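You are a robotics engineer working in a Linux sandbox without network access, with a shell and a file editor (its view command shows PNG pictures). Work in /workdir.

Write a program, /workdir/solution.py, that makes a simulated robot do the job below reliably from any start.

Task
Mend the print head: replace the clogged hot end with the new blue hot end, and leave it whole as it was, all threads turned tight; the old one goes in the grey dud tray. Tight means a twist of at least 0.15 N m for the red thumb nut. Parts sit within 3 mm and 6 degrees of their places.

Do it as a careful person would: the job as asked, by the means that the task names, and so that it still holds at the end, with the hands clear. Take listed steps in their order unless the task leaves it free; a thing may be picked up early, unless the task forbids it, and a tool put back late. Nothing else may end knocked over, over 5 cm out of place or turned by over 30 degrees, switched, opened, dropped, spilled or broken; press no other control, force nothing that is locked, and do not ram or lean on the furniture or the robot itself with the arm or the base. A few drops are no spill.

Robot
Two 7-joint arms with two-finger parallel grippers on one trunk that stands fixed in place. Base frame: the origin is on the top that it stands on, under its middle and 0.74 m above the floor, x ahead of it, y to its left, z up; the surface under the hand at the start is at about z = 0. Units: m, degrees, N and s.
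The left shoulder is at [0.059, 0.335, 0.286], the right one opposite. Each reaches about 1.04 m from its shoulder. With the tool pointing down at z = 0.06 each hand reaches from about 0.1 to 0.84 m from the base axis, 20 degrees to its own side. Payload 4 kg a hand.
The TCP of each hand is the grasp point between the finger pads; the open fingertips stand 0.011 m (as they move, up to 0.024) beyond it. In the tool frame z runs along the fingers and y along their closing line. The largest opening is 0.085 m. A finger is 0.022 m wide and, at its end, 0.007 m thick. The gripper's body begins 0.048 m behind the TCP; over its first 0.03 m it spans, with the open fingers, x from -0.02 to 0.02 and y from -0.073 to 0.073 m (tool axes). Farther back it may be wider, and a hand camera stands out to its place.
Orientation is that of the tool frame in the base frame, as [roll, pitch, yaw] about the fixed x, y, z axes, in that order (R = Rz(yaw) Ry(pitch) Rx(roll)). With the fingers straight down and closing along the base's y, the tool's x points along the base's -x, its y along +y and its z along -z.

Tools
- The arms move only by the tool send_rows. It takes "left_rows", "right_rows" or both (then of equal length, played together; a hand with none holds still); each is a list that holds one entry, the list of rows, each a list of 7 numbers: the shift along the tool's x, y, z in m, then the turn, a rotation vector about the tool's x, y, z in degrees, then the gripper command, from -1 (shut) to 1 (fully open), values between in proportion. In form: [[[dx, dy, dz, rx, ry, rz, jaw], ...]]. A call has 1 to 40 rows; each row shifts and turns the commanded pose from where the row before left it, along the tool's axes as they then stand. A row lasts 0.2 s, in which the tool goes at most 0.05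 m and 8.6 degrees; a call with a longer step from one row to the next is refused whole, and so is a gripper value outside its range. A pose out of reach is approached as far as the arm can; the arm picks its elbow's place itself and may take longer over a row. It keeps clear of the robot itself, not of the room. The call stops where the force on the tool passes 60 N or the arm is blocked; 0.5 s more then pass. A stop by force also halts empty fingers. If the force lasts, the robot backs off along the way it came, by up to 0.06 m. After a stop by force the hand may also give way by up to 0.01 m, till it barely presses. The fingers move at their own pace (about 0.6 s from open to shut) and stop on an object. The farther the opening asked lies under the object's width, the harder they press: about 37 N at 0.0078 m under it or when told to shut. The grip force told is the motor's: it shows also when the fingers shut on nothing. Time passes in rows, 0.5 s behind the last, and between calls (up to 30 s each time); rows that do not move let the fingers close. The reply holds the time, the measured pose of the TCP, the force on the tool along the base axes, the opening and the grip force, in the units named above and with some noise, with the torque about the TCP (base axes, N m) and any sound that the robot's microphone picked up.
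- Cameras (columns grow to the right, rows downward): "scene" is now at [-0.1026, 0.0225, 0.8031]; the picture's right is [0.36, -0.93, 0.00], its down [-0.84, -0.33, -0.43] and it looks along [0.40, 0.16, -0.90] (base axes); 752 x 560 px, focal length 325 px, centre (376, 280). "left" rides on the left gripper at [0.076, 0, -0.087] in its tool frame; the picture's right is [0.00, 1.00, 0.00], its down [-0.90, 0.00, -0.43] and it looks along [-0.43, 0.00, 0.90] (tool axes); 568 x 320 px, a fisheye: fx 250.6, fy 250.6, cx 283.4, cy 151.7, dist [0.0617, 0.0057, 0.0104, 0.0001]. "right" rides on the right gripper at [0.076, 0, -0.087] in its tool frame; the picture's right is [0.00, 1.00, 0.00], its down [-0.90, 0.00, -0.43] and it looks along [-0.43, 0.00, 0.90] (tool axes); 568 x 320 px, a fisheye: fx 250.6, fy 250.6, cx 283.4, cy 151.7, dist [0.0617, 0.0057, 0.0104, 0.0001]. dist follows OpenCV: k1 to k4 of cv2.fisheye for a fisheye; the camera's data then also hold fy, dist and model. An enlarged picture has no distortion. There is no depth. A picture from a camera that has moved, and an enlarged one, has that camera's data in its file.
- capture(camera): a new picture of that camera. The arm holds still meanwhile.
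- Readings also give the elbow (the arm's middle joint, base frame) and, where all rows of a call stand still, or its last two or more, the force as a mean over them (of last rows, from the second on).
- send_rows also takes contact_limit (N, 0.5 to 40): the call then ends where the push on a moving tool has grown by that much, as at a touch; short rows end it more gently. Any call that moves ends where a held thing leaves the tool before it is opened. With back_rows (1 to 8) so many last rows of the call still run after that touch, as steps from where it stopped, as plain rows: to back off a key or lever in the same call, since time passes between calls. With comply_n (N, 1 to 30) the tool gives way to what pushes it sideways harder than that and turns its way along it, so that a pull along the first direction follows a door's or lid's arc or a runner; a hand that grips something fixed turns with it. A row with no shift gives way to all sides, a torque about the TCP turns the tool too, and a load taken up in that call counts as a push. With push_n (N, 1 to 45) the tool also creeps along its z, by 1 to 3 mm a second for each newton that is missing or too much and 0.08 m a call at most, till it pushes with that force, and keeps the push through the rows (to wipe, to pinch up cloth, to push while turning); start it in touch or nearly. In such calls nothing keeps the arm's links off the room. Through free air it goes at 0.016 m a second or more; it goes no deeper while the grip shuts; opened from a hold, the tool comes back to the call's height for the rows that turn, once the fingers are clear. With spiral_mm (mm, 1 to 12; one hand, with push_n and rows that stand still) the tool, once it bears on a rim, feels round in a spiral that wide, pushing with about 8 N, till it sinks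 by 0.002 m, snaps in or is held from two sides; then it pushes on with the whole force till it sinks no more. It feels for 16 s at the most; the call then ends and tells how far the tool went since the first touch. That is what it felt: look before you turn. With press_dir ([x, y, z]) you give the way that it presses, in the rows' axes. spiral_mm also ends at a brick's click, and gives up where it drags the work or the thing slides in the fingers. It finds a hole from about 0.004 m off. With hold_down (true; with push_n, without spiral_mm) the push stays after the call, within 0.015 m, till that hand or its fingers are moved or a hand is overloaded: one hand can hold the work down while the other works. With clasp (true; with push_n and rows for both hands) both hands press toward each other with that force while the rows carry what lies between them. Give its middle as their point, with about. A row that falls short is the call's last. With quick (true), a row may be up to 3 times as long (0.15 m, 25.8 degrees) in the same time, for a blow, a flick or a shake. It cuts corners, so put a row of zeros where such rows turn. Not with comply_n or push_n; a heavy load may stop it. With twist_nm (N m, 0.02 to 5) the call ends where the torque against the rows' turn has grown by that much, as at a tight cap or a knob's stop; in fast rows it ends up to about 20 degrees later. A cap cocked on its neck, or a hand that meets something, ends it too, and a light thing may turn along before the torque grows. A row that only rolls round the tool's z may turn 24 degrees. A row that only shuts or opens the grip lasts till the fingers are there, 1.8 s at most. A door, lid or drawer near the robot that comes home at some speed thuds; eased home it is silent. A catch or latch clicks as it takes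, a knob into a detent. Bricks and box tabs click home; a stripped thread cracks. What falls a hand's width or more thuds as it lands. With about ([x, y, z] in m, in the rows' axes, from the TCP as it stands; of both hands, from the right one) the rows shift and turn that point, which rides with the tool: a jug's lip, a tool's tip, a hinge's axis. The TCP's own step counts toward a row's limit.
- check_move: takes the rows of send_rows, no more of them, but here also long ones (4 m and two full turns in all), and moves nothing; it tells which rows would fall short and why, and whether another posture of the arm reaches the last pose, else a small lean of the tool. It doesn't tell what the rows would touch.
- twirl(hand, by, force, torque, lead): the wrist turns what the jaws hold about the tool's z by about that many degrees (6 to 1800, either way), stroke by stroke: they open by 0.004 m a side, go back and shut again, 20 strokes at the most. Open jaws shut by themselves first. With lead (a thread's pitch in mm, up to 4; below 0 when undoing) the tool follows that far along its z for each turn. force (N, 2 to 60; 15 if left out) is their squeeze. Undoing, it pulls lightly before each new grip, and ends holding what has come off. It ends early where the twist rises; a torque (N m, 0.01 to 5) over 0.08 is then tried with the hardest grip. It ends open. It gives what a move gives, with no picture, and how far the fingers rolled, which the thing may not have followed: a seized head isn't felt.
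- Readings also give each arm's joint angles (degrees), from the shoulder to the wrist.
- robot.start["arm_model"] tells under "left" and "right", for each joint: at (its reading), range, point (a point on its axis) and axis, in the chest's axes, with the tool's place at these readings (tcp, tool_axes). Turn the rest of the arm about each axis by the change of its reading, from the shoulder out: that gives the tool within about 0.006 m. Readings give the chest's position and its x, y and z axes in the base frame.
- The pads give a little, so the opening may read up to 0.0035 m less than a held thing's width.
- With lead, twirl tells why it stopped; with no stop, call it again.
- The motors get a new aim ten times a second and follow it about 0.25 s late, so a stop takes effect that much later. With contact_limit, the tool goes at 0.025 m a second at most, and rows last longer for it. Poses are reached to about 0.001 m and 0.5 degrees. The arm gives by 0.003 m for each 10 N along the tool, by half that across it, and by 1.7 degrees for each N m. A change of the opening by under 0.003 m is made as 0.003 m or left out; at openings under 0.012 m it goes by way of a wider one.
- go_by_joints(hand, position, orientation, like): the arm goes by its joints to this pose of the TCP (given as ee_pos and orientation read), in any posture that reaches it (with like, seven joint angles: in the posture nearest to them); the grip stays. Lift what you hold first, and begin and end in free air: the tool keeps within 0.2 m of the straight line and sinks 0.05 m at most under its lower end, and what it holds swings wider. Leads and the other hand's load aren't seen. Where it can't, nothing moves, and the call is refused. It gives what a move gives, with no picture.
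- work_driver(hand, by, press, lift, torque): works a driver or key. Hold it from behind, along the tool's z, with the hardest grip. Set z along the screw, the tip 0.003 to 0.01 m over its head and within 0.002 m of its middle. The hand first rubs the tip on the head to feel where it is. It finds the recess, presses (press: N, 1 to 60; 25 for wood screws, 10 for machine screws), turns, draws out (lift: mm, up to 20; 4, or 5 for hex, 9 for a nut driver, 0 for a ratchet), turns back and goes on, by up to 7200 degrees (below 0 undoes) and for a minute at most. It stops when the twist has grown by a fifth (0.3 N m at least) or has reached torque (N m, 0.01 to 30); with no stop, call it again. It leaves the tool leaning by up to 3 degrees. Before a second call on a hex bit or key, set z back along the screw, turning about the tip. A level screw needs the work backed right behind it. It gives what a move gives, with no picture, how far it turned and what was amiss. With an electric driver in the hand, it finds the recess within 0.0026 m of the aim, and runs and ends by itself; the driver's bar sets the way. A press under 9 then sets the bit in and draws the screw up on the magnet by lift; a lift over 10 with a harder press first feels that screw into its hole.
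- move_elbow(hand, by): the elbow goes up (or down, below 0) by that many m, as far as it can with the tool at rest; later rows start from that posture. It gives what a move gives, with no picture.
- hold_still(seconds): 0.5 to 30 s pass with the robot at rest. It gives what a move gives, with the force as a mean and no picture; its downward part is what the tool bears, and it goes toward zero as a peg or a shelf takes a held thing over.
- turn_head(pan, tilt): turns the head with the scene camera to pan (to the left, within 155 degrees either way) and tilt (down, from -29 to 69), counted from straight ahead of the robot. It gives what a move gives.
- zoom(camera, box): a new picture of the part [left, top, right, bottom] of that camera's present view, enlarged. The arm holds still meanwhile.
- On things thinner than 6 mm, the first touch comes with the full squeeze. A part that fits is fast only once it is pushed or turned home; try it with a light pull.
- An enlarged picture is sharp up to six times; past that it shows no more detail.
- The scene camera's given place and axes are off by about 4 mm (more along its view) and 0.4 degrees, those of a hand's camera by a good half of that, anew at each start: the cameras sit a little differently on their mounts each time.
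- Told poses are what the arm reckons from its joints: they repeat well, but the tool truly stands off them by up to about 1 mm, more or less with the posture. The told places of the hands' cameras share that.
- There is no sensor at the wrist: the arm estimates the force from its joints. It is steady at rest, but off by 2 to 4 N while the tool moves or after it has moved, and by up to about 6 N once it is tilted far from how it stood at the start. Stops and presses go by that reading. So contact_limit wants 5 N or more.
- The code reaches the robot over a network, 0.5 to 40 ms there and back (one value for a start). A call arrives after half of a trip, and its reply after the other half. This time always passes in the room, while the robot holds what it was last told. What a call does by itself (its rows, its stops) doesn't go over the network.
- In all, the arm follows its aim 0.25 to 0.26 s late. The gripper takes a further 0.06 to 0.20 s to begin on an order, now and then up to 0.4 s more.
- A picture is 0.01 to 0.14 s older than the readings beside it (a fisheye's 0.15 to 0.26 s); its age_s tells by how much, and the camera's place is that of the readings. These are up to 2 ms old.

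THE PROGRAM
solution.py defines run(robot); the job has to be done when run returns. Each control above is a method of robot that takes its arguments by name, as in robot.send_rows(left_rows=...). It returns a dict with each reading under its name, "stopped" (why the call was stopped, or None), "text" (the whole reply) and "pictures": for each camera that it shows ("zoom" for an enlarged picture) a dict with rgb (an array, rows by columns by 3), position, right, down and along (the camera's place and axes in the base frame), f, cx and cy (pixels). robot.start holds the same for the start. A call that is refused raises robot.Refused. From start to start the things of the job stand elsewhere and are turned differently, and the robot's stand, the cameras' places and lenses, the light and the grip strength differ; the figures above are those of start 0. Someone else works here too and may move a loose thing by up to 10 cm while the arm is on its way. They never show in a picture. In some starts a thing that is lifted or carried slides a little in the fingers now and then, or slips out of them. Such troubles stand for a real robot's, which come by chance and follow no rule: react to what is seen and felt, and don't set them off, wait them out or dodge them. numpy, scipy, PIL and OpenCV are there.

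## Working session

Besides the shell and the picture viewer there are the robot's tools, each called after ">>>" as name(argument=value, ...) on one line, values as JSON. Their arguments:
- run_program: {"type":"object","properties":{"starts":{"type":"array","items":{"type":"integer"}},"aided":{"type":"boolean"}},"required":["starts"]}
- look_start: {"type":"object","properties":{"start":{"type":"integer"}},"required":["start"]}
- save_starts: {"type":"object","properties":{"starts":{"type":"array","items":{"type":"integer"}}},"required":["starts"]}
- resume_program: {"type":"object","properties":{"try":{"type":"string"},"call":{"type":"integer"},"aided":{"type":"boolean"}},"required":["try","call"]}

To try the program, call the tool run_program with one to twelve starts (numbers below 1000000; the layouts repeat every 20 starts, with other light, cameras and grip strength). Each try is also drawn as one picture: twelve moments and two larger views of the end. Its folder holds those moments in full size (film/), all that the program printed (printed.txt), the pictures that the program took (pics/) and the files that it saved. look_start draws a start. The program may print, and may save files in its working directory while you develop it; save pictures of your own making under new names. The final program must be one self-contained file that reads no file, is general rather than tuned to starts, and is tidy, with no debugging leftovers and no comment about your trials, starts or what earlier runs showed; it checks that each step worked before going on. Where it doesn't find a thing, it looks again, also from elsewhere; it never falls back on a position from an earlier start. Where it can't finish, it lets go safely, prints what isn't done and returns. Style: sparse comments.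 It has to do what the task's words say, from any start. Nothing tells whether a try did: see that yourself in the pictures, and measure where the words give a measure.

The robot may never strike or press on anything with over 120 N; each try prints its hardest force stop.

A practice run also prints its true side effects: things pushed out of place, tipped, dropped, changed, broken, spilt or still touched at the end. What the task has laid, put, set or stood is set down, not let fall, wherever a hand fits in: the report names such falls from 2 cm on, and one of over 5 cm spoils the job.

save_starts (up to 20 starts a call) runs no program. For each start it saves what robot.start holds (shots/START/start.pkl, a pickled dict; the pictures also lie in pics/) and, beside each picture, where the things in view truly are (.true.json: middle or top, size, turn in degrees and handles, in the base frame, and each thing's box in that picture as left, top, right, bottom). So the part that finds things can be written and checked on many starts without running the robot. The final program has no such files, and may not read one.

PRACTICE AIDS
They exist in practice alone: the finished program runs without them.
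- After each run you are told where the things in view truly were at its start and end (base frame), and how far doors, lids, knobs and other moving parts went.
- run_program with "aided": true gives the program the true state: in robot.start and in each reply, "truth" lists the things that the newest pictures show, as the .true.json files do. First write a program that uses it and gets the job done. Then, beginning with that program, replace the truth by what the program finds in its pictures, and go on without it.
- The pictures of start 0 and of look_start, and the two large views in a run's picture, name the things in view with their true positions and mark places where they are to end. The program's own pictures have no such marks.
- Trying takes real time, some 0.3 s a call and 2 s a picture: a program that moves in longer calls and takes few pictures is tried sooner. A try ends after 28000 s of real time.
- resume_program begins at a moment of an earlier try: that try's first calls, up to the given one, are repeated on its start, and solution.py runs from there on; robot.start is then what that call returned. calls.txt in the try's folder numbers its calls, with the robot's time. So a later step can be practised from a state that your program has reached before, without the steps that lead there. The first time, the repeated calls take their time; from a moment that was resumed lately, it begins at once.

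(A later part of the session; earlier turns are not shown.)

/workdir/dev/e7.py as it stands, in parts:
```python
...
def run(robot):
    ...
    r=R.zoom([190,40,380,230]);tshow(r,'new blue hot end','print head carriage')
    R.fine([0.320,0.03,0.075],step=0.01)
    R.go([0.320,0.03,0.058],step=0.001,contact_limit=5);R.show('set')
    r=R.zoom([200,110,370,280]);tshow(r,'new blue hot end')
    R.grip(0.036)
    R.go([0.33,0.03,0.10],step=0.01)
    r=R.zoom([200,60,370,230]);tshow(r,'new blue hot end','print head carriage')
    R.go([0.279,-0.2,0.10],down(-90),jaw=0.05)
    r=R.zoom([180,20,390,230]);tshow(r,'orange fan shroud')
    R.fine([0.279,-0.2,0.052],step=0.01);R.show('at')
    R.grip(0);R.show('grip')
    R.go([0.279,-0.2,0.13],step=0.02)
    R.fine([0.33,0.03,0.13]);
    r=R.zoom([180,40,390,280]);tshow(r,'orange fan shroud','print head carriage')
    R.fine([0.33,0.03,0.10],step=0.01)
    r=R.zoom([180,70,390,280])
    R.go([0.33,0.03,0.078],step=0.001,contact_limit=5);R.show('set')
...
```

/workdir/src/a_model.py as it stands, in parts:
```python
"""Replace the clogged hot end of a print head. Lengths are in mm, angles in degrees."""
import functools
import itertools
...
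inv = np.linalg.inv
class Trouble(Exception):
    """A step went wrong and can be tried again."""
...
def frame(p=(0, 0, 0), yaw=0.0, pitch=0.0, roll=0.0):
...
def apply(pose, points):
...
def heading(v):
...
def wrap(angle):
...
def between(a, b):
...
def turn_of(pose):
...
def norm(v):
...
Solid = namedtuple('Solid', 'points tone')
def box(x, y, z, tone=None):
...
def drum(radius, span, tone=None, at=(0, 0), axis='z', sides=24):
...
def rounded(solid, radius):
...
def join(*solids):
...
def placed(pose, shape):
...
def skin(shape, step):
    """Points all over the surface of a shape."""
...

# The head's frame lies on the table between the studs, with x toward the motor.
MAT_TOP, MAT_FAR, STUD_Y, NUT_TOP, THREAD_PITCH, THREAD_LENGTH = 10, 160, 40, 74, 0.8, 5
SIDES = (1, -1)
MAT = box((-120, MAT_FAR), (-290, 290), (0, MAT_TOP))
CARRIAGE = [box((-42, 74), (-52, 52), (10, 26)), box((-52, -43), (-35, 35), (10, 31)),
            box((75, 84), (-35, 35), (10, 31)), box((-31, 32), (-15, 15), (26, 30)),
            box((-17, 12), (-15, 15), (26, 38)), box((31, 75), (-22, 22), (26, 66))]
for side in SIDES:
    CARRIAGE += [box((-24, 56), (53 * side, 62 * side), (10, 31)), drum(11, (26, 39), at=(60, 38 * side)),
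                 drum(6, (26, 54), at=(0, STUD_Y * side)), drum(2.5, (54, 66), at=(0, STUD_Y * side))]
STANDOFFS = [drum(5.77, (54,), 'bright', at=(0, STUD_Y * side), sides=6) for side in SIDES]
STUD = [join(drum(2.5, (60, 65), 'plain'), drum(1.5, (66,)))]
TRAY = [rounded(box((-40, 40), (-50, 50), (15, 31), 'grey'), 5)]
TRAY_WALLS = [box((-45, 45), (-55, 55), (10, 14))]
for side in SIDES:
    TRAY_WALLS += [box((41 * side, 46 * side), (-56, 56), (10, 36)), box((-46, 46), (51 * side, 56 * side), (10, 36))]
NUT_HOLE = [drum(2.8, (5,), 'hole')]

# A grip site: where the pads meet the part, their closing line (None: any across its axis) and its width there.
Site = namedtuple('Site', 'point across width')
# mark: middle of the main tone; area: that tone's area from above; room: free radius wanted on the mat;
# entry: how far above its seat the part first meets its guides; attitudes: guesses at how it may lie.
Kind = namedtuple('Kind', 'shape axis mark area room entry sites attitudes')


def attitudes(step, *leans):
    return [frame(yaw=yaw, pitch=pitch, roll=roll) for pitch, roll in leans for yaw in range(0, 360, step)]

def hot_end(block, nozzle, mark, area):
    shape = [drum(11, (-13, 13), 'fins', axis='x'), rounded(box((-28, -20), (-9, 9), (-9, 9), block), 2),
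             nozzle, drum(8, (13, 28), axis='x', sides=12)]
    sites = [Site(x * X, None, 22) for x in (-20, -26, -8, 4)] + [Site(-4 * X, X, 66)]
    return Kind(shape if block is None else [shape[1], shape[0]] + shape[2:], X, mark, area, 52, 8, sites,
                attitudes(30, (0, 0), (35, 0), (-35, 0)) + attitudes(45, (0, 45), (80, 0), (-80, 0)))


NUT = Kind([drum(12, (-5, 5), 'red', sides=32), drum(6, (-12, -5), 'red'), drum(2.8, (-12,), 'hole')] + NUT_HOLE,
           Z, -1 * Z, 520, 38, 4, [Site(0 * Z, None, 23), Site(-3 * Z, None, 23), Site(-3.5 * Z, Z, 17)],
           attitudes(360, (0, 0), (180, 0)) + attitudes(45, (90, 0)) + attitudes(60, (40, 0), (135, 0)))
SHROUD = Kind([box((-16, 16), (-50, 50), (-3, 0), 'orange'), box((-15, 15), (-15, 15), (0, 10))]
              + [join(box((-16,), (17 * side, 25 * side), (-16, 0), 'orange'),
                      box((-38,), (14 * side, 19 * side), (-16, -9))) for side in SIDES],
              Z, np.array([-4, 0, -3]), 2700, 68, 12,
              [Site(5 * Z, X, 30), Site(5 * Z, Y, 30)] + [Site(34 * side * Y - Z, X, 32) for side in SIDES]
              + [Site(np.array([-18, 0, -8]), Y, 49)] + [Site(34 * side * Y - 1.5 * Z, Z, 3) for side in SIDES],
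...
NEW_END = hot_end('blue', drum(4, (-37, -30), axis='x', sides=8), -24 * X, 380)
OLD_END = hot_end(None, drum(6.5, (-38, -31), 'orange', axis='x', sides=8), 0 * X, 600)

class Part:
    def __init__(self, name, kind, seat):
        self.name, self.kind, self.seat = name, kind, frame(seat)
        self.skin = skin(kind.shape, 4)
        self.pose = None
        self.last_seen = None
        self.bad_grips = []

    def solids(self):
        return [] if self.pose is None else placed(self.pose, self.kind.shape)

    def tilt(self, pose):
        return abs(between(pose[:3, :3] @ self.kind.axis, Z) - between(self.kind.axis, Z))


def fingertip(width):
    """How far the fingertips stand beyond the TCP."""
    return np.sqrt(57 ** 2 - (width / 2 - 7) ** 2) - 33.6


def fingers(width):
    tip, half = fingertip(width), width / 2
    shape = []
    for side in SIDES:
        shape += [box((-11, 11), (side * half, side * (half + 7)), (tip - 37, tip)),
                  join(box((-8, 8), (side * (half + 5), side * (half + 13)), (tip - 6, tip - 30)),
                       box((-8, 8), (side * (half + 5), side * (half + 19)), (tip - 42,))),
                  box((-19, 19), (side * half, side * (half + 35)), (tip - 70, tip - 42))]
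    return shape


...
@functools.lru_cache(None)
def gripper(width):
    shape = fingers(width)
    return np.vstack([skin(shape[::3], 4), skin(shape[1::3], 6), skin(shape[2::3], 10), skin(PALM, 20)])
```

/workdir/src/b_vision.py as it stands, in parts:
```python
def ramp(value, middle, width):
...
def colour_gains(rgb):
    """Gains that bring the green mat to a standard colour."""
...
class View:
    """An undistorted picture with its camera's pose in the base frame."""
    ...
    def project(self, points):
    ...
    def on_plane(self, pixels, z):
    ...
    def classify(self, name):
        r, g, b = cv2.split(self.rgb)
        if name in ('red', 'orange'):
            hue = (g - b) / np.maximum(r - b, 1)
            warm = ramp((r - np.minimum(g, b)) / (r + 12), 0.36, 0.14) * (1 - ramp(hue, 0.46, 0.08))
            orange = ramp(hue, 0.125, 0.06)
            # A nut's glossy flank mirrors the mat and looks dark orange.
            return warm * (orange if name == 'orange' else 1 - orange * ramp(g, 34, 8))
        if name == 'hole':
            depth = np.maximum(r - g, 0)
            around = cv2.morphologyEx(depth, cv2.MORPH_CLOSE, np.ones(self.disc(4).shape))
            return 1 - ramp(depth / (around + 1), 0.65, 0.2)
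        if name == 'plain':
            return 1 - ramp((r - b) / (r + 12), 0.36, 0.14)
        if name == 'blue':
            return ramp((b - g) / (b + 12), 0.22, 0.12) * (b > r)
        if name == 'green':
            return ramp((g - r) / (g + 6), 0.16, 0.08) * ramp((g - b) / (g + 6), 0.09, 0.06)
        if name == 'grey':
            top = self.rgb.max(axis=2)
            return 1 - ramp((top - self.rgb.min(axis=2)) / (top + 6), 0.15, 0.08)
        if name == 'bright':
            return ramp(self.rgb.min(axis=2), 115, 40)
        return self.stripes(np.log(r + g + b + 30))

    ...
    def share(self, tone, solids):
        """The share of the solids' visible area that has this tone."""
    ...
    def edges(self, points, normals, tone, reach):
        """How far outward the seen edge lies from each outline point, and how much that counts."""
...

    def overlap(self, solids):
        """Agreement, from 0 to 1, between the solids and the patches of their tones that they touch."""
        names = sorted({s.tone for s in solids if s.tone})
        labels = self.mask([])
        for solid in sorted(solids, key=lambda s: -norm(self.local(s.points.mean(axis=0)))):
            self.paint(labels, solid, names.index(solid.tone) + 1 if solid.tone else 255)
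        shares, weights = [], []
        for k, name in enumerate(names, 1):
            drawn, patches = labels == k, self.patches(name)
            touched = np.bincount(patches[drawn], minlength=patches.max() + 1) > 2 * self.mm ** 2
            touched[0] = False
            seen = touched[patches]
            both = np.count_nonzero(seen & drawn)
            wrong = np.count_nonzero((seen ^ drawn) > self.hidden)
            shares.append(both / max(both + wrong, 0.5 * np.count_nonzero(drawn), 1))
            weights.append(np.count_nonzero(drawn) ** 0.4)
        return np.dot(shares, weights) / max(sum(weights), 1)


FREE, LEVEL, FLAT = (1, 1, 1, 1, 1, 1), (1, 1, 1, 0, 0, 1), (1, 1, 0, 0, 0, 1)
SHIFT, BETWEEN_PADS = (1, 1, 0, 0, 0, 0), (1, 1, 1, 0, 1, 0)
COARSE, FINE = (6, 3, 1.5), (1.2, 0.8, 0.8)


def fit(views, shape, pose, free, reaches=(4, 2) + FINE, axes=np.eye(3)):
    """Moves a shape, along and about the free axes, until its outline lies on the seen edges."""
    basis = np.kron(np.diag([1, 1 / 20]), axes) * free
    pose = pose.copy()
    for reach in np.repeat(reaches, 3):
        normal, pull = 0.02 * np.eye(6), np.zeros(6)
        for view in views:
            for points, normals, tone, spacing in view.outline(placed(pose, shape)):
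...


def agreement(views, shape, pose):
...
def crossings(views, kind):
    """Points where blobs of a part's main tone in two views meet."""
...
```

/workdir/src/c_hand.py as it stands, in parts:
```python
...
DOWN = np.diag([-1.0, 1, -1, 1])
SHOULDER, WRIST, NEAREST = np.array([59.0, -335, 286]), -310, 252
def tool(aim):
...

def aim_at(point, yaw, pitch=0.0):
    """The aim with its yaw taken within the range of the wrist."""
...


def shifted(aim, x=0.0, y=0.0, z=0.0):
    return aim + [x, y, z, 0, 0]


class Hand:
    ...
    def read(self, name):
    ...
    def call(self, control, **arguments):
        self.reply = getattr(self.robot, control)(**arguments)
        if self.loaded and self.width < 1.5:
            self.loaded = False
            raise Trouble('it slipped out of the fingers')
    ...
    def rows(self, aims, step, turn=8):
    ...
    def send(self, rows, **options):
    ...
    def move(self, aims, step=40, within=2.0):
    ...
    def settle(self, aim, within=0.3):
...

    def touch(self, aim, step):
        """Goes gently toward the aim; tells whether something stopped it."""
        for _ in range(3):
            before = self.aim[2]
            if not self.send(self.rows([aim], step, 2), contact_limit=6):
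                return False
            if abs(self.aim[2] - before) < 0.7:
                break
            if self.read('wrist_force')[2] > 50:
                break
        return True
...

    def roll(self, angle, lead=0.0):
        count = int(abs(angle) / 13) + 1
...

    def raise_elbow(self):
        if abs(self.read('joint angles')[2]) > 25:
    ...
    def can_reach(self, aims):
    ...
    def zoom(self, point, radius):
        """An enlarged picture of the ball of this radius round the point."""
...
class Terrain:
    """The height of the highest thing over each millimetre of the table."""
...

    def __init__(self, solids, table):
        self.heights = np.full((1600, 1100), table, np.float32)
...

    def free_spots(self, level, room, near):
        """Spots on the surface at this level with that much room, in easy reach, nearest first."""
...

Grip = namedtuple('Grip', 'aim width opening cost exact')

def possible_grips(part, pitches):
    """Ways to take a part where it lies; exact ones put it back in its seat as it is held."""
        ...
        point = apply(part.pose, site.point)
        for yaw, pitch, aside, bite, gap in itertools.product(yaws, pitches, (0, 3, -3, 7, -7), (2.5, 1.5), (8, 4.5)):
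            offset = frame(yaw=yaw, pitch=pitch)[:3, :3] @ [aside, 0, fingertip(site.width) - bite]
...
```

View /workdir/v/a.png

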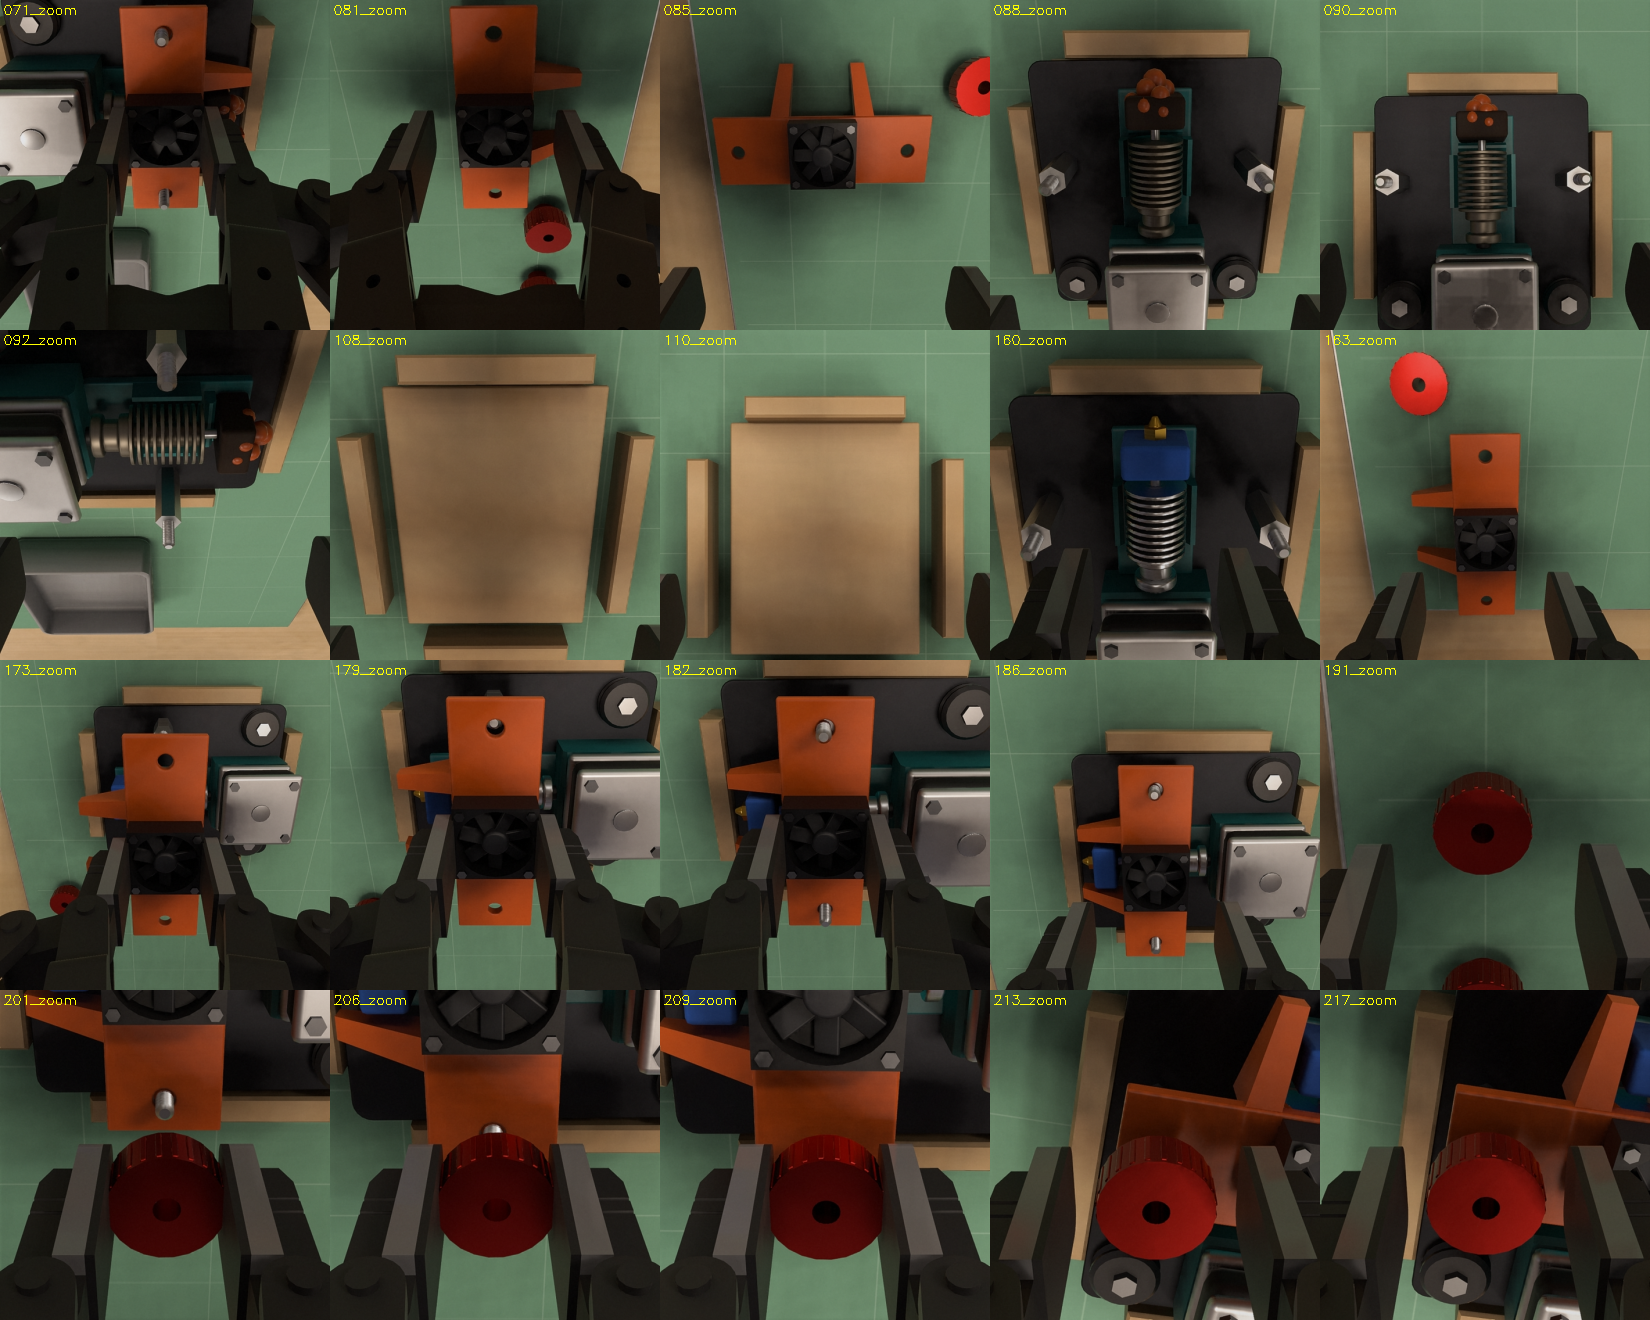

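```bash
cd /workdir; python - <<'EOF'
import re
a=open('src/a_model.py').read()
old=a[a.index("# The head's frame"):a.index("# A grip site")]
new='''# The head's frame lies on the table between the studs, with x toward the motor.
MAT_TOP, MAT_FAR, TRAY_FLOOR, STUD_Y, NUT_TOP, THREAD_PITCH, THREAD_LENGTH = 10, 160, 14, 40, 74, 0.8, 5
SIDES = (1, -1)


def mirrored(*solids):
    return [Solid(s.points * [1, side, 1], s.tone) for side in SIDES for s in solids]


def leaflet(foot):
    return [box((foot + 0.36 * z, 420), (-330, 330), (0, z + 3)) for z in range(0, 270, 4)]


MAT = box((-120, MAT_FAR), (-290, 290), (0, MAT_TOP))
CARRIAGE = [box((-42, 74), (-52, 52), (10, 26)), box((-52, -43), (-35, 35), (10, 31)),
            box((75, 84), (-35, 35), (10, 31)), box((-31, 32), (-15, 15), (26, 30)),
            box((-17, 12), (-15, 15), (26, 38)), box((31, 75), (-22, 22), (26, 66)),
            *mirrored(box((-24, 56), (53, 62), (10, 31)), drum(11, (26, 39), at=(60, 38)),
                      drum(6, (26, 54), at=(0, STUD_Y)), drum(2.5, (54, 66), at=(0, STUD_Y)))]
STANDOFF = [drum(5.77, (54,), 'bright', sides=6)]
STUD = [join(drum(2.5, (61, 65), 'plain'), drum(1.5, (66,))), join(drum(4, (57,)), drum(2.5, (61,)))]
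TRAY = [rounded(box((-40, 40), (-50, 50), (15, 31), 'grey'), 5)]
TRAY_WALLS = [box((-45, 45), (-55, 55), (10, TRAY_FLOOR)), box((41, 46), (-56, 56), (10, 36)),
              box((-46, -41), (-56, 56), (10, 36)), *mirrored(box((-46, 46), (51, 56), (10, 36)))]
NUT_HOLE = [drum(2.8, (5,), 'hole')]

'''
a=a.replace(old,new)
a=a.replace("sites = [Site(x * X, None, 22) for x in (-20, -26, -8, 4)]","sites = [Site(x * X + Z, None, 22) for x in (-20, -26, -8, 4)]")
a=a.replace("[Site(0 * Z, None, 23), Site(-3 * Z, None, 23), Site(-3.5 * Z, Z, 17)]","[Site(z * Z, None, 23) for z in (-2, 0, 3)] + [Site(-3.5 * Z, Z, 17)]")
old=a[a.index("SHROUD = Kind("):a.index("              Z, np.array([-4, 0, -3])")]
a=a.replace(old,'''SHROUD = Kind([box((-16, 16), (-50, 50), (-3, 0), 'orange'), box((-15, 15), (-15, 15), (0, 10)),
               *mirrored(join(box((-16,), (17, 25), (-16, 0), 'orange'), box((-38,), (14, 19), (-16, -9))))],
''')
old=a[a.index("class Part:"):a.index("def fingertip")]
a=a.replace(old,'''class Part:
    def __init__(self, name, kind, seat):
        self.name, self.kind, self.seat = name, kind, frame(seat)
        self.skin = skin(kind.shape, 3)
        self.pose = self.last_seen = None
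        self.bad_grips = []

    def solids(self):
        return [] if self.pose is None else placed(self.pose, self.kind.shape)

    def points(self):
        return self.skin[:0] if self.pose is None else apply(self.pose, self.skin)

    def tilt(self, pose):
        return abs(between(pose[:3, :3] @ self.kind.axis, Z) - between(self.kind.axis, Z))


''')
old=a[a.index("def fingers(width)"):a.index("PALM =")]
a=a.replace(old,'''def fingers(width):
    tip, half = fingertip(width), width / 2
    return mirrored(box((-11, 11), (half, half + 7), (tip - 37, tip)),
                    join(box((-8, 8), (half + 5, half + 13), (tip - 6, tip - 30)),
                         box((-8, 8), (half + 5, half + 19), (tip - 42,))),
                    box((-19, 19), (half, half + 35), (tip - 70, tip - 42)))


''')
open('src/a_model.py','w').write(a)

c=open('src/c_hand.py').read()
old=c[c.index("def aim_at"):c.index("def shifted")]
c=c.replace(old,'''def easy_yaw(point):
    """The yaw in the middle of the wrist's range."""
    return heading(point[:2] - SHOULDER[:2]) - 178


def aim_at(point, yaw, pitch=0.0):
    return np.array([*point, easy_yaw(point) + wrap(yaw - easy_yaw(point)), pitch])


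def vantage(point, yaw, back, aside, above):
    """The aim that puts the hand's camera that far behind, beside and above the point."""
    return aim_at(point + apply(frame(yaw=yaw), [76 - back, aside, above - 87]), yaw)


''')
c=c.replace("""        if self.loaded and self.width < 1.5:
""","""        if self.loaded and (self.width < 1.5 or 'left the tool' in (self.reply['stopped'] or '')):
""")
old=c[c.index("    def touch"):c.index("    def grip")]
c=c.replace(old,'''    def touch(self, aim, step):
        """Goes gently toward the aim; tells whether something stopped it twice at the same height."""
        height = np.inf
        while self.send(self.rows([aim], step, 2), contact_limit=6):
            if height - self.aim[2] < 0.7:
                return True
            height = self.aim[2]
        return False

''')
old=c[c.index("    def roll"):c.index("    def raise_elbow")]
c=c.replace(old,'''    def twirl(self, by, **options):
        self.loaded, self.opening = False, 32
        self.call('twirl', hand=self.side, by=by, force=25, lead=THREAD_PITCH * np.sign(by), **options)
        return self.reply['text']

''')
old=c[c.index("    def __init__(self, solids, table)"):c.index("    def free_spots")]
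c=c.replace(old,'''    def __init__(self, table, solids, points):
        self.heights = np.full((1600, 1100), table, np.float32)
        for solid in sorted(solids, key=lambda s: s.points[:, 2].max()):
            hull = cv2.convexHull(np.round((solid.points[:, :2] - self.CORNER) * 16).astype(np.int32))
            cv2.fillConvexPoly(self.heights, hull, float(solid.points[:, 2].max()), shift=4)
        np.maximum.at(self.heights, self.cells(points), points[:, 2])
        self.grown = functools.lru_cache(None)(lambda margin: cv2.dilate(self.heights, np.ones((2 * margin + 1,) * 2)))

    def cells(self, points):
        last = np.array(self.heights.shape) - 1
        return tuple(np.clip(np.round(points[:, :2] - self.CORNER).astype(int)[:, ::-1], 0, last).T)

    def clearance(self, points, margin):
        """The least height of the points above everything within the margin round them."""
        return (points[:, 2] - self.grown(margin)[self.cells(points)]).min()

''')
old=c[c.index("        for yaw, pitch, aside, bite, gap"):]
c=c.replace(old,'''        for yaw, pitch in itertools.product(yaws, pitches):
            axes = tool([0, 0, 0, yaw, pitch])[:3, :3]
            twist = abs(wrap(yaw - easy_yaw(point)))
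            base = 4 * rank + 0.15 * abs(pitch) + 0.005 * twist + 0.3 * max(twist - 155, 0) + (axes[:, 0] @ axis > 0.7) * 3
            for aside, bite, gap in itertools.product((0, 3, -3, 7, -7), (2.5, 1.5), (8, 4.5)):
                aim = aim_at(point - axes @ [aside, 0, fingertip(site.width) - bite], yaw, pitch)
                failures = sum(norm(bad[:3] - aim[:3]) < 8 and norm(bad[3:] - aim[3:]) < 20 for bad in part.bad_grips)
                cost = base + abs(aside) - bite - gap + 25 * failures
                yield Grip(aim, axes, site.width, min(round(site.width + 2 * gap), 85), cost, rank == pitch == aside == 0)
''')
c=c.replace("'aim width opening cost exact'","'aim axes width opening cost exact'")
open('src/c_hand.py','w').write(c)
b=open('src/b_vision.py').read()
b=b.replace("ramp(self.rgb.min(axis=2), 115, 40)","ramp(self.rgb.min(axis=2), 90, 40)")
b=b.replace("SHIFT, BETWEEN_PADS = (1, 1, 0, 0, 0, 0), (1, 1, 1, 0, 1, 0)\nCOARSE","SHIFT = (1, 1, 0, 0, 0, 0)\nCOARSE")
b=b.replace("def fit(views, shape, pose, free, reaches=(4, 2) + FINE, axes=np.eye(3)):","def fit(views, shape, pose, free, reaches=(4, 2) + FINE):")
b=b.replace("basis = np.kron(np.diag([1, 1 / 20]), axes) * free","basis = np.diag(np.repeat([1, 1 / 20], 3) * free)")
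b+='''

def recognise(views, kind, guesses):
    """The pose that agrees best with the views, and its agreement."""
    for keep, reaches in ((14, COARSE), (2, (2,) + FINE), (1, ())):
        guesses = sorted(guesses, key=lambda pose: -agreement(views, kind.shape, pose))[:keep]
        guesses = [fit(views, kind.shape, pose, FREE, reaches) for pose in guesses]
    return guesses[0], agreement(views, kind.shape, guesses[0])
'''
open('src/b_vision.py','w').write(b)
EOF
cat > src/d_job.py <<'EOF'


PITCHES = (0, -15, 15, -30, 30, -45, 45, 55)
NUDGES = [(0, 0), (1.2, 0), (-1.2, 0), (0, 1.2), (0, -1.2)]
TIGHT, TRIES = 0.28, 12


class Bench:
    """What is known about the things on the table, and the looking that keeps it up to date."""

    def __init__(self, robot):
        self.hand = Hand(robot, 'right')
        self.correction, self.gains = np.eye(4), np.ones(3)
        self.mat = self.head = self.tray = None
        self.leaflet_foot, self.clutter = MAT_FAR + 20, []
        self.nuts = [Part(f'{name} nut', NUT, (0, side * STUD_Y, NUT_TOP - 5))
                     for name, side in (('left', 1), ('right', -1))]
        self.shroud = Part('fan shroud', SHROUD, (0, 0, 57))
        self.old = Part('clogged hot end', OLD_END, (0, 0, 41))
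        self.new = Part('new hot end', NEW_END, (0, 0, 41))
        self.parts = self.nuts + [self.shroud, self.old, self.new]
        self.held = self.in_hand = None

    def height(self, z):
        return self.mat[2, 3] + z

    def fixtures(self):
        return placed(self.head, CARRIAGE) + ([] if self.tray is None else placed(self.tray, TRAY_WALLS))

    def others(self, part=None):
        return [solid for other in self.parts if other is not part for solid in other.solids()]

    def terrain(self, without=None):
        solids = placed(self.mat, [MAT] + leaflet(self.leaflet_foot)) + self.fixtures() + self.clutter
        return Terrain(self.height(0), solids, np.vstack([p.points() for p in self.parts if p is not without]))

    def travel(self, goal, opening=None):
        """Goes to the goal, or as near above it as is free, just clear of everything on the way."""
        hand, terrain = self.hand, self.terrain()
        if not hand.loaded:
            hand.raise_elbow()
        body = [gripper(round(width)) for width in (hand.width, opening or hand.width)]
        body = np.vstack(body + ([apply(self.in_hand, self.held.skin)] if self.held else []))
        change = goal - hand.aim
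        path = np.linspace(hand.aim, goal, int(max(norm(change[:2]) / 15, norm(change[3:]) / 7)) + 2)
        for k, aim in enumerate(path):
            wrist = (apply(tool(aim), WRIST * Z) - SHOULDER)[:2]
            if 0 < k < len(path) - 1:
                aim[:2] += wrist * max(NEAREST / norm(wrist) - 1, 0)
            points = apply(tool(aim), body)
            aim[2] += max(13 - terrain.clearance(points, 8), self.height(42) - points[:, 2].min(), 0)
        path[:, 2] = np.maximum(path[:, 2], np.minimum(maximum_filter1d(path[:, 2], 3), path[:, 2] + 40))
        if path[0, 2] > hand.aim[2] + 3:
            hand.move(path[:1], 8 if self.held else 20)
        hand.opening = opening or hand.opening
        hand.move(path[1:], 25 if self.held else 40)
        return path[-1]

    def view(self, point, radius):
        view = View(self.hand.zoom(point, radius), self.correction, self.gains, point)
        view.hidden = view.mask(placed(self.hand.pose, fingers(self.hand.width)), 1)
        return view

    def look_from(self, point, yaw, offset, radius):
        self.travel(vantage(point, yaw, *offset), 85)
        return self.view(point, radius)

    def feel_top(self, nut):
        """The height of a nut's top, by touch."""
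        top = apply(self.head @ nut.seat, 5 * Z)
        aim = aim_at(top + fingertip(12) * Z, -90)
        self.travel(shifted(aim, z=8), 12)
        if not self.hand.touch(shifted(aim, z=-5), 2):
            raise Trouble(f'the {nut.name} was not felt')
        return self.hand.aim[2] - fingertip(12)

    def spot_head(self):
        for x, y in ((310, -20), (330, 150), (360, -170), (420, 0)):
            self.hand.move([aim_at(np.array([x, y, 370]), 0)])
            point = np.array([x + 20, y, 70])
            picture = self.hand.zoom(point, 300)
            self.gains = colour_gains(picture['rgb'])
            view = View(picture, self.correction, self.gains, point)
            spots = [view.on_plane(middle, 70) for middle, area, _ in view.blobs(view.tone('red') > 0.5, 70)
                     if 250 < area < 1000]
            for left, right in itertools.permutations(spots, 2):
                head = frame((left + right)[:2] / 2, heading(left - right) - 90)
                plate = placed(head @ self.shroud.seat, SHROUD.shape[:1])
                if left[1] > right[1] and abs(norm(left - right) - 2 * STUD_Y) < 8 and view.share('orange', plate) > 0.15:
                    return head
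        raise Trouble('the print head is not in sight')

    def adopt_head(self, head):
        self.mat = self.head = head
        for part in self.nuts + [self.shroud, self.old]:
            part.pose = head @ part.seat

    def calibrate(self, views):
        """Finds the head's place and the camera's true seat on the hand from the nuts' holes."""
        marks = []
        for view, nut in itertools.product(views, self.nuts):
            pose = fit([view], NUT.shape, nut.pose, SHIFT, (10,) + COARSE)
            if view.overlap(placed(pose, NUT.shape)) > 0.7:
                hole = apply(fit([view], NUT_HOLE, pose, SHIFT, FINE), 5 * Z)
                marks.append((view, view.project(hole), apply(nut.seat, 5 * Z)))

        def misses(x):
            self.correction = frame(x[:3], *x[3:6])
            self.adopt_head(frame([x[6], x[7], self.height(0)], x[8]))
            found = [x[:3] / 2.5, x[3:6] / 0.3]
            for view, pixel, top in marks:
                view.pose = view.told @ self.correction
                found.append((view.on_plane(pixel, self.height(NUT_TOP)) - apply(self.head, top))[:2] / 0.15)
            return np.concatenate(found)

        start = np.array([0] * 6 + [*self.head[:2, 3], heading(self.head[:3, 0])])
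        if len(marks) < 5 or abs(misses(least_squares(misses, start).x)[6:]).max() > 4:
            raise Trouble('the views of the nuts do not agree')

    def find_head(self):
        self.correction = np.eye(4)
        self.adopt_head(self.spot_head())
        top = apply(self.head, NUT_TOP * Z)
        views = [self.look_from(top, yaw, (30, 0, 165), 72) for yaw in (0, -180, -90)]
        self.calibrate(views)
        table = self.feel_top(self.nuts[1]) - NUT_TOP
        if abs(table) > 8:
            raise Trouble('the nut is not at the expected height')
        self.adopt_head(frame((0, 0, table)) @ self.head)
        self.calibrate(views + [self.look_from(self.nuts[1].pose[:3, 3], -90, (76, 0, 125), 25)])

    def find_posts(self, nuts, shape, back):
        """Corrects the loose carriage's place by the standoffs or studs of these nuts."""
        posts, seen = [apply(self.head, nut.seat[:3, 3] * [1, 1, 0]) for nut in nuts], []
        for post, yaws in zip(posts, itertools.repeat((0, -180, -90))):
            for yaw in yaws:
                view = self.look_from(post + 58 * Z, yaw, (back, 0, 150), 20)
                pose = fit([view], shape, frame(post, heading(self.head[:3, 0])), SHIFT, (3, 2) + FINE)
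                if view.contrast(placed(pose, shape)) > 0.5 and norm(pose[:3, 3] - post) < 4:
                    seen.append(pose[:3, 3])
                    break
            else:
                raise Trouble('a stud of the carriage is not in sight')
        if len(seen) == 1:
            self.head = frame(seen[0] - posts[0]) @ self.head
        elif abs(norm(seen[0] - seen[1]) - 2 * STUD_Y) < 1.2:
            self.head = frame((seen[0] + seen[1]) / 2, heading(seen[0] - seen[1]) - 90)
        else:
            raise Trouble('the studs are not where they belong')

    def survey(self, x=20, y=0):
        """Looks at the mat from high up; notes the tray and whatever else lies there."""
        view = self.look_from(apply(self.mat, [x, y, MAT_TOP]), 0, (70, 0, 440), 430)
        inner = Solid(MAT.points * [0.95, 0.97, 0] + MAT_TOP * Z, None)
        unknown = view.mask(placed(self.mat, [inner])) > (view.mask(placed(self.head, CARRIAGE), 4) | view.hidden)
        for _, area, outline in view.blobs(unknown & (view.tone('grey') > 0.5), self.height(28), 3):
            if area > 5000:
                middle, (a, b), angle = cv2.minAreaRect(outline[:, :2].astype(np.float32))
                guess = frame([*middle, self.height(0)], angle + 90 * (a > b))
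                self.tray = fit([view], TRAY, guess, FLAT, (8, 5, 3))
        unknown = unknown > view.mask(self.fixtures() + self.others(), 6)
        self.clutter = [Solid(outline + 10 * Z, None) for _, area, outline
                        in view.blobs(unknown & (view.tone('green') < 0.5), self.height(24)) if area > 100]
        return view

    def clues(self, part):
        """Places where the part may lie, the likeliest first."""
        if part.last_seen is not None:
            yield part.last_seen
        for x, y in ((20, 0), (20, 170), (60, -170), (-40, 60)):
            view, kind = self.survey(x, y), part.kind
            tone = 'plain' if kind is OLD_END else kind.shape[0].tone
            mask = view.tone('grey') + view.tone('orange') if kind is OLD_END else view.tone(tone)
            known = self.others(part) + (self.fixtures() if kind is OLD_END else [])
            blobs = view.blobs((mask > 0.5) > (view.mask(known, 3) | view.hidden), self.height(25), 8)
            points = [(abs(np.log(area / kind.area)), view.on_plane(middle, self.height(25))) for middle, area, _ in blobs]
            points = [(odd, p) for odd, p in points if odd < 1.5 and apply(inv(self.mat), p)[0] < MAT_FAR + 40
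                      and NEAREST - 60 < norm((p - SHOULDER)[:2]) < 800 and p[0] > 120]
            yield from (p for _, p in sorted(points, key=lambda item: item[0])[:4])

    def hide_above(self, views, part, z):
        solids = [Solid(np.maximum(s.points, [-np.inf, -np.inf, z]), None)
                  for s in self.fixtures() + self.others(part) if s.points[:, 2].max() > z]
        for view in views:
            view.hidden = view.hidden | view.mask(solids, 1)

    def inspect(self, part, point, expected):
        """The part's pose from pairs of close views, or None if it is not near this point."""
        kind, views = part.kind, []
        for yaw in (0, -90, -180):
            pair = [self.look_from(point, yaw, (40, aside, 170), 78) for aside in (55, -55)]
            taken = [apply(p.pose, kind.mark) for p in self.parts
                     if p is not part and p.pose is not None and p.kind.shape[0].tone in ('fins', kind.shape[0].tone)
                     and p.kind.shape[0].tone == kind.shape[0].tone]
            seeds = [s for s in crossings(pair, kind) if all(norm(s - other) > 14 for other in taken)]
            if not seeds and (yaw or expected is None):
                return None
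            seed = min(seeds, key=lambda s: norm(s - point), default=point)
            self.hide_above(pair, part, seed[2])
            views += pair
            pose, score = recognise(views, kind, [expected]) if expected is not None else (None, 0)
            if score < 0.8 and seeds:
                guesses = [frame(seed - turn[:3, :3] @ kind.mark) @ turn for turn in kind.attitudes]
                pose, score = recognise(views, kind, guesses + ([] if pose is None else [pose]))
            if score > 0.72 - 0.03 * len(views) + 0.06 and norm((pose[:3, 3] - point)[:2]) < 60:
                return self.rested(part, views, pose)
            if not seeds:
                return None
            point = seed
        return None

    def rested(self, part, views, pose):
        """The pose made exactly level, and set on the mat or in its seat, where it nearly is."""
        if part.tilt(pose) > 7:
            return pose
        pose = fit(views, part.kind.shape, frame(pose[:3, 3], heading(pose[:3, 0])), LEVEL, (2,) + FINE)
        for z in (MAT_TOP - part.skin[:, 2].min(), part.seat[2, 3]):
            if abs(pose[2, 3] - self.height(z)) < 1.5:
                pose[2, 3] = self.height(z)
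        return pose

    def locate(self, part):
        expected, part.pose = part.pose, None
        if expected is not None:
            part.last_seen = expected[:3, 3]
            self.clutter.append(Solid(apply(expected, part.skin), None))
        for point in self.clues(part):
            part.pose = self.inspect(part, point, expected)
            if part.pose is not None:
                self.clutter = [s for s in self.clutter
                                if min(norm((s.points.mean(axis=0) - p)[:2]) for p in (point, part.pose[:3, 3])) > 30]
                self.leaflet_foot = max(self.leaflet_foot, apply(inv(self.mat), part.points())[:, 0].max() + 3)
                return
            expected = None
        raise Trouble(f'the {part.name} is not in sight')


class Job(Bench):
    def __init__(self, robot):
        super().__init__(robot)
        self.robot = robot
        self.grip = None
        self.tight = []

    def feasible(self, part, options):
        """The first of the options whose grip has room for the fingers and is in reach."""
        around, bare = self.terrain(), self.terrain(without=part)
        refusals = 0
        for grip, *rest in options:
            pose = tool(grip.aim)
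            if (around.clearance(apply(pose, gripper(grip.opening)), 2) > 0.8
                    and bare.clearance(apply(pose, gripper(grip.width)), 1) > 0.8
                    and norm((apply(pose, WRIST * Z) - SHOULDER)[:2]) > NEAREST - 40):
                if grip.exact or self.hand.can_reach([shifted(grip.aim, z=40), grip.aim]):
                    return grip, *rest
                refusals += 1
                if refusals > 150:
                    break
        return None

    def exact_grip(self, part):
        grips = [(g,) for g in sorted(possible_grips(part, (0,)), key=lambda g: g.cost) if g.exact and g.cost < 25]
        found = self.feasible(part, grips) if part.tilt(part.pose) < 0.1 else None
        return found and found[0]

    def levelling_grip(self, part):
        """A grip, and the pitch for setting down, that leave the part as nearly upright as can be."""
        axis, upright = part.pose[:3, :3] @ part.kind.axis, between(part.kind.axis, Z)
        ups = np.array([tool([0, 0, 0, 0, pitch])[2, :3] for pitch in PITCHES])
        options = []
        for grip in possible_grips(part, PITCHES):
            costs = np.maximum(abs(between(ups, axis @ grip.axes) - upright) - 8, 0) + 0.15 * np.abs(PITCHES)
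            options.append((grip.cost + costs.min(), grip, PITCHES[costs.argmin()]))
        found = self.feasible(part, (option[1:] for option in sorted(options, key=lambda option: option[0])))
        if not found:
            raise Trouble(f'there is no room to grip the {part.name}')
        return found

    def pick(self, part, grip):
        hand, tone = self.hand, part.kind.shape[0].tone
        hand.settle(self.travel(grip.aim, grip.opening), 0.5)
        try:
            if hand.touch(grip.aim, 4):
                raise Trouble(f'the fingers met something on the way to the {part.name}')
            hand.settle(grip.aim)
            hand.grip(0)
            if abs(hand.width - grip.width) > 4.5:
                raise Trouble(f'the fingers missed the {part.name}')
        except Trouble:
            part.bad_grips.append(grip.aim)
            hand.grip(grip.opening)
            raise
        self.take_hold(part, grip, part.pose)

    def take_hold(self, part, grip, pose):
        self.held, self.grip, self.in_hand = part, grip, inv(self.hand.pose) @ pose
        self.hand.loaded, part.pose = True, None

    def look_at_held(self):
        """Corrects the held part's place between the pads; tells how far off it was."""
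        before, shape = self.hand.pose @ self.in_hand, self.held.kind.shape
        view = self.view(before[:3, 3], 25 + self.held.kind.room / 2)
        pose = fit([view], shape, before, SHIFT if self.held.kind is NUT else FLAT, (3, 1.5) + FINE)
        if view.contrast(placed(pose, shape)) < 0.4:
            return np.inf
        self.in_hand = inv(self.hand.pose) @ pose
        return norm(apply(pose, self.held.skin) - apply(before, self.held.skin)).mean()

    def release(self):
        self.held.pose, self.hand.loaded = self.hand.pose @ self.in_hand, False
        self.held = None
        self.hand.grip(self.grip.opening)

    def yaw_for(self, direction):
        """The hand's yaw that points the held part's x axis this way."""
        return direction - heading((DOWN @ self.in_hand)[:3, 0])

    def aim_down(self, spot, level, yaw, pitch):
        """The aim at which the held part, or the gripper if that comes first, stands on a level spot."""
        pose = tool([0, 0, 0, yaw, pitch])
        points = apply(pose @ self.in_hand, self.held.skin)
        lowest = min(points[:, 2].min(), apply(pose, gripper(self.grip.opening))[:, 2].min())
        middle = (points.min(axis=0) + points.max(axis=0)) / 2
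        return aim_at(np.array([*(spot[:2] - middle[:2]), level - lowest]), yaw, pitch)

    def lower(self, aim):
        self.hand.touch(shifted(aim, z=-6), 2.5)
        self.release()

    def park(self, pitch):
        hand, terrain, level = self.hand, self.terrain(), self.height(MAT_TOP)
        for spot, turn in itertools.product(terrain.free_spots(level, self.held.kind.room, hand.aim), (0, 90, -90, 180)):
            aim = self.aim_down(spot, level, hand.aim[3] + turn, pitch)
            points = apply(tool(aim), gripper(self.grip.opening))
            if terrain.clearance(points, 6) > -1 and abs(aim[3] - easy_yaw(aim)) < 160 \
                    and hand.can_reach([shifted(aim, z=40), aim]):
                self.travel(aim)
                return self.lower(aim)
        raise Trouble('there is no free spot on the mat')

    def set_aside(self, part):
        grip, pitch = self.levelling_grip(part)
        self.pick(part, grip)
        self.park(pitch)

    def recover(self):
        if self.held and self.hand.loaded:
            self.park(self.grip.aim[4])
        elif self.held:
            spot = (self.hand.pose @ self.in_hand)[:3, 3]
            self.clutter.append(drum(50, (0, spot[2] + 15), at=spot[:2]))
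            self.held.last_seen, self.held = spot - 25 * Z, None

    def insert(self, part, seat, yaw):
        hand, entry = self.hand, part.kind.entry

        def aim_for(nudge):
            turn = self.yaw_for(heading(seat[:3, 0])) if yaw is None else yaw
            return aim_at(apply(seat, [*nudge, 0]) - apply(tool([0, 0, 0, turn, 0]), self.in_hand[:3, 3]), turn)

        if self.look_at_held() > 4:
            raise Trouble(f'the {part.name} does not sit well in the fingers')
        hover = self.travel(aim_for((0, 0)))[2]
        if self.look_at_held() > 0.9:
            raise Trouble(f'the {part.name} has slid in the fingers')
        aim = aim_for((0, 0))
        hand.settle(shifted(aim, z=hover - aim[2]))
        if hand.touch(shifted(aim, z=entry + 3), 4):
            raise Trouble(f'the {part.name} met something on its way in')
        for aim in map(aim_for, NUDGES):
            if hand.aim[2] < aim[2] + entry + 2:
                hand.move([shifted(hand.aim, z=aim[2] + entry + 3 - hand.aim[2])], 4)
            hand.settle(shifted(aim, z=entry + 3))
            if hand.touch(shifted(aim, z=-4), 1.5) and hand.aim[2] < aim[2] + 0.45 * entry:
                return
        raise Trouble(f'the {part.name} does not go in')

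    def is_aside(self, part):
        footprint = part.points() * [1, 1, 0] + self.height(MAT_TOP) * Z
        return self.terrain(without=part).clearance(footprint, 4) > -1

    def is_seated(self, part):
        error = inv(self.head @ part.seat) @ part.pose
        return norm(error[:3, 3]) < 2.2 and norm(turn_of(error)) < 4.5

    def is_on_stud(self, nut):
        error = (inv(self.head @ nut.seat) @ nut.pose)[:3, 3]
        return norm(error[:2]) < 4 and -2 < error[2] < THREAD_LENGTH + 2 and nut.tilt(nut.pose) < 15

    def is_in_tray(self, part):
        return self.tray is not None and (abs(apply(inv(self.tray), part.points())) < [47, 57, 42]).all()

    def round_nut(self, nut, tips):
        """Puts the open fingers round a nut on its stud, their tips just above the fan."""
        point = np.array([*nut.pose[:2, 3], self.height(tips) + fingertip(23)])
        if norm(self.hand.aim[:3] - point) > 8:
            aim = aim_at(point, easy_yaw(point))
            self.hand.settle(self.travel(aim, 32), 0.5)
            if self.hand.touch(aim, 4):
                raise Trouble(f'the fingers met something on the way to the {nut.name}')
        self.hand.settle(np.array([*point, self.hand.aim[3], 0]))

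    def unscrew(self, nut):
        for _ in range(6):
            self.round_nut(nut, 68.3)
            if 'come off' in self.hand.twirl(-720):
                self.hand.grip(0)
                aim = self.hand.aim
                pose = frame([*aim[:2], aim[2] - fingertip(23) + 5])
                self.take_hold(nut, Grip(aim, None, 23, 39, 0, False), pose)
                return self.park(0)
        raise Trouble(f'the {nut.name} does not come off')

    def tighten(self, nut):
        stops = 0
        for bout in range(9):
            if bout or not self.hand.opening == 0:
                self.round_nut(nut, 69.4)
            stops = stops + 1 if 'rose to the torque' in self.hand.twirl(720, torque=TIGHT) else 0
            if stops == 2:
                break
        else:
            raise Trouble(f'the {nut.name} does not turn tight')
        if abs(self.feel_top(nut) - self.height(NUT_TOP)) > 1:
            self.unscrew(nut)
            raise Trouble(f'the {nut.name} went tight before it was down')
        self.tight.append(nut)

    def take_off(self, part):
        if part.kind is NUT and self.is_on_stud(part):
            self.unscrew(part)
        else:
            self.set_aside(part)

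    def discard(self, part):
        self.survey()
        if self.tray is None:
            raise Trouble('the dud tray is not in sight')
        grip = self.exact_grip(part)
        if not grip:
            return self.set_aside(part)
        self.pick(part, grip)
        yaws = [self.yaw_for(heading(self.tray[:3, 1]) + turn) for turn in (0, 180)]
        aim = min((self.aim_down(self.tray[:3, 3], self.height(TRAY_FLOOR), yaw, 0) for yaw in yaws),
                  key=lambda aim: abs(aim[3] - self.hand.aim[3]))
        self.travel(aim)
        view = self.view(apply(self.tray, 30 * Z), 70)
        view.hidden |= view.mask(placed(self.hand.pose @ self.in_hand, part.kind.shape), 4)
        if view.share('grey', placed(self.tray, TRAY)) < 0.8:
            raise Trouble('the dud tray has been moved')
        self.lower(aim)

    def install(self, part):
        if not self.exact_grip(part) or not self.is_aside(part):
            return self.set_aside(part)
        self.find_posts(self.nuts, STANDOFF, 0)
        self.locate(part)
        grip = self.exact_grip(part)
        if grip:
            self.pick(part, grip)
            self.insert(part, self.head @ part.seat, None)
            self.release()

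    def screw_on(self, nut):
        if not self.is_on_stud(nut):
            if not self.exact_grip(nut) or not self.is_aside(nut):
                return self.set_aside(nut)
            self.find_posts([nut], STUD, 70)
            self.pick(nut, self.exact_grip(nut))
            seat = frame(THREAD_LENGTH * Z) @ self.head @ nut.seat
            self.insert(nut, seat, easy_yaw(seat[:3, 3]))
            self.held, nut.pose = None, seat
        self.tighten(nut)

    def persist(self, step):
        """Repeats a step until it reports success."""
        for _ in range(TRIES):
            try:
                self.recover()
                if step():
                    return
            except (Trouble, self.robot.Refused) as trouble:
                print(f'Trying again: {trouble}')
        raise Unfinished

    def achieve(self, part, done, act):
        self.locate(part)
        if done(part):
            return True
        act(part)
        return False

    def prepare(self):
        left = Hand(self.robot, 'left')
        left.move([np.array([340, 500, 380, left.aim[3], 0])], within=8)
        self.find_head()
        self.survey()
        return True

    def steps(self):
        yield 'find the print head', self.prepare
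        plan = [('take off the {}', part, self.is_aside, self.take_off) for part in self.nuts + [self.shroud]]
        plan += [('put the {} in the dud tray', self.old, self.is_in_tray, self.discard)]
        plan += [('fit the {}', part, self.is_seated, self.install) for part in (self.new, self.shroud)]
        plan += [('screw the {} tight', nut, self.tight.__contains__, self.screw_on) for nut in self.nuts]
        for words, part, done, act in plan:
            yield words.format(part.name), functools.partial(self.achieve, part, done, act)

    def withdraw(self):
        """Sets down whatever is held, where it is if nowhere else, and lifts the hand clear."""
        with contextlib.suppress(Trouble, self.robot.Refused):
            self.recover()
        with contextlib.suppress(Trouble, self.robot.Refused):
            if self.hand.loaded:
                self.lower(shifted(self.hand.aim, z=-self.hand.aim[2]))
        with contextlib.suppress(Trouble, self.robot.Refused):
            if self.head is not None:
                self.travel(aim_at(apply(self.mat, [0, -40, 260]), -90), 85)


def run(robot):
    job = Job(robot)
    steps = list(job.steps())
    with contextlib.suppress(Unfinished):
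        while steps:
            job.persist(steps[0][1])
            steps.pop(0)
    job.withdraw()
    print('Not done: ' + '; '.join(words for words, _ in steps) if steps else 'The print head is mended.')
EOF
python - <<'EOF'
a=open('/workdir/src/a_model.py').read()
a=a.replace("import functools","import contextlib\nimport functools")
open('/workdir/src/a_model.py','w').write(a)
b=open('/workdir/src/b_vision.py').read()
b=b.replace('''    def overlap(self, solids):''','''    def contrast(self, solids):
        """The share of the solids' visible outline that lies on an edge of their tone."""
        weights = [self.edges(points, normals, tone, 0.8)[1] > 0.1
                   for points, normals, tone, _ in self.outline(solids) if tone != 'fins']
        return np.concatenate(weights).mean() if weights else 0

    def overlap(self, solids):''')
open('/workdir/src/b_vision.py','w').write(b)
EOF
cat src/[a-d]_*.py > /tmp/s.py; python -c "
import time;t=time.time();exec(open('/tmp/s.py').read());print(time.time()-t, len(gripper(30)), len(Part('a',SHROUD,(0,0,0)).skin),time.time()-t)"; wc -l /tmp/s.py
```

```text
1.476306438446045 3284 4152 1.4944231510162354
1165 /tmp/s.py
```

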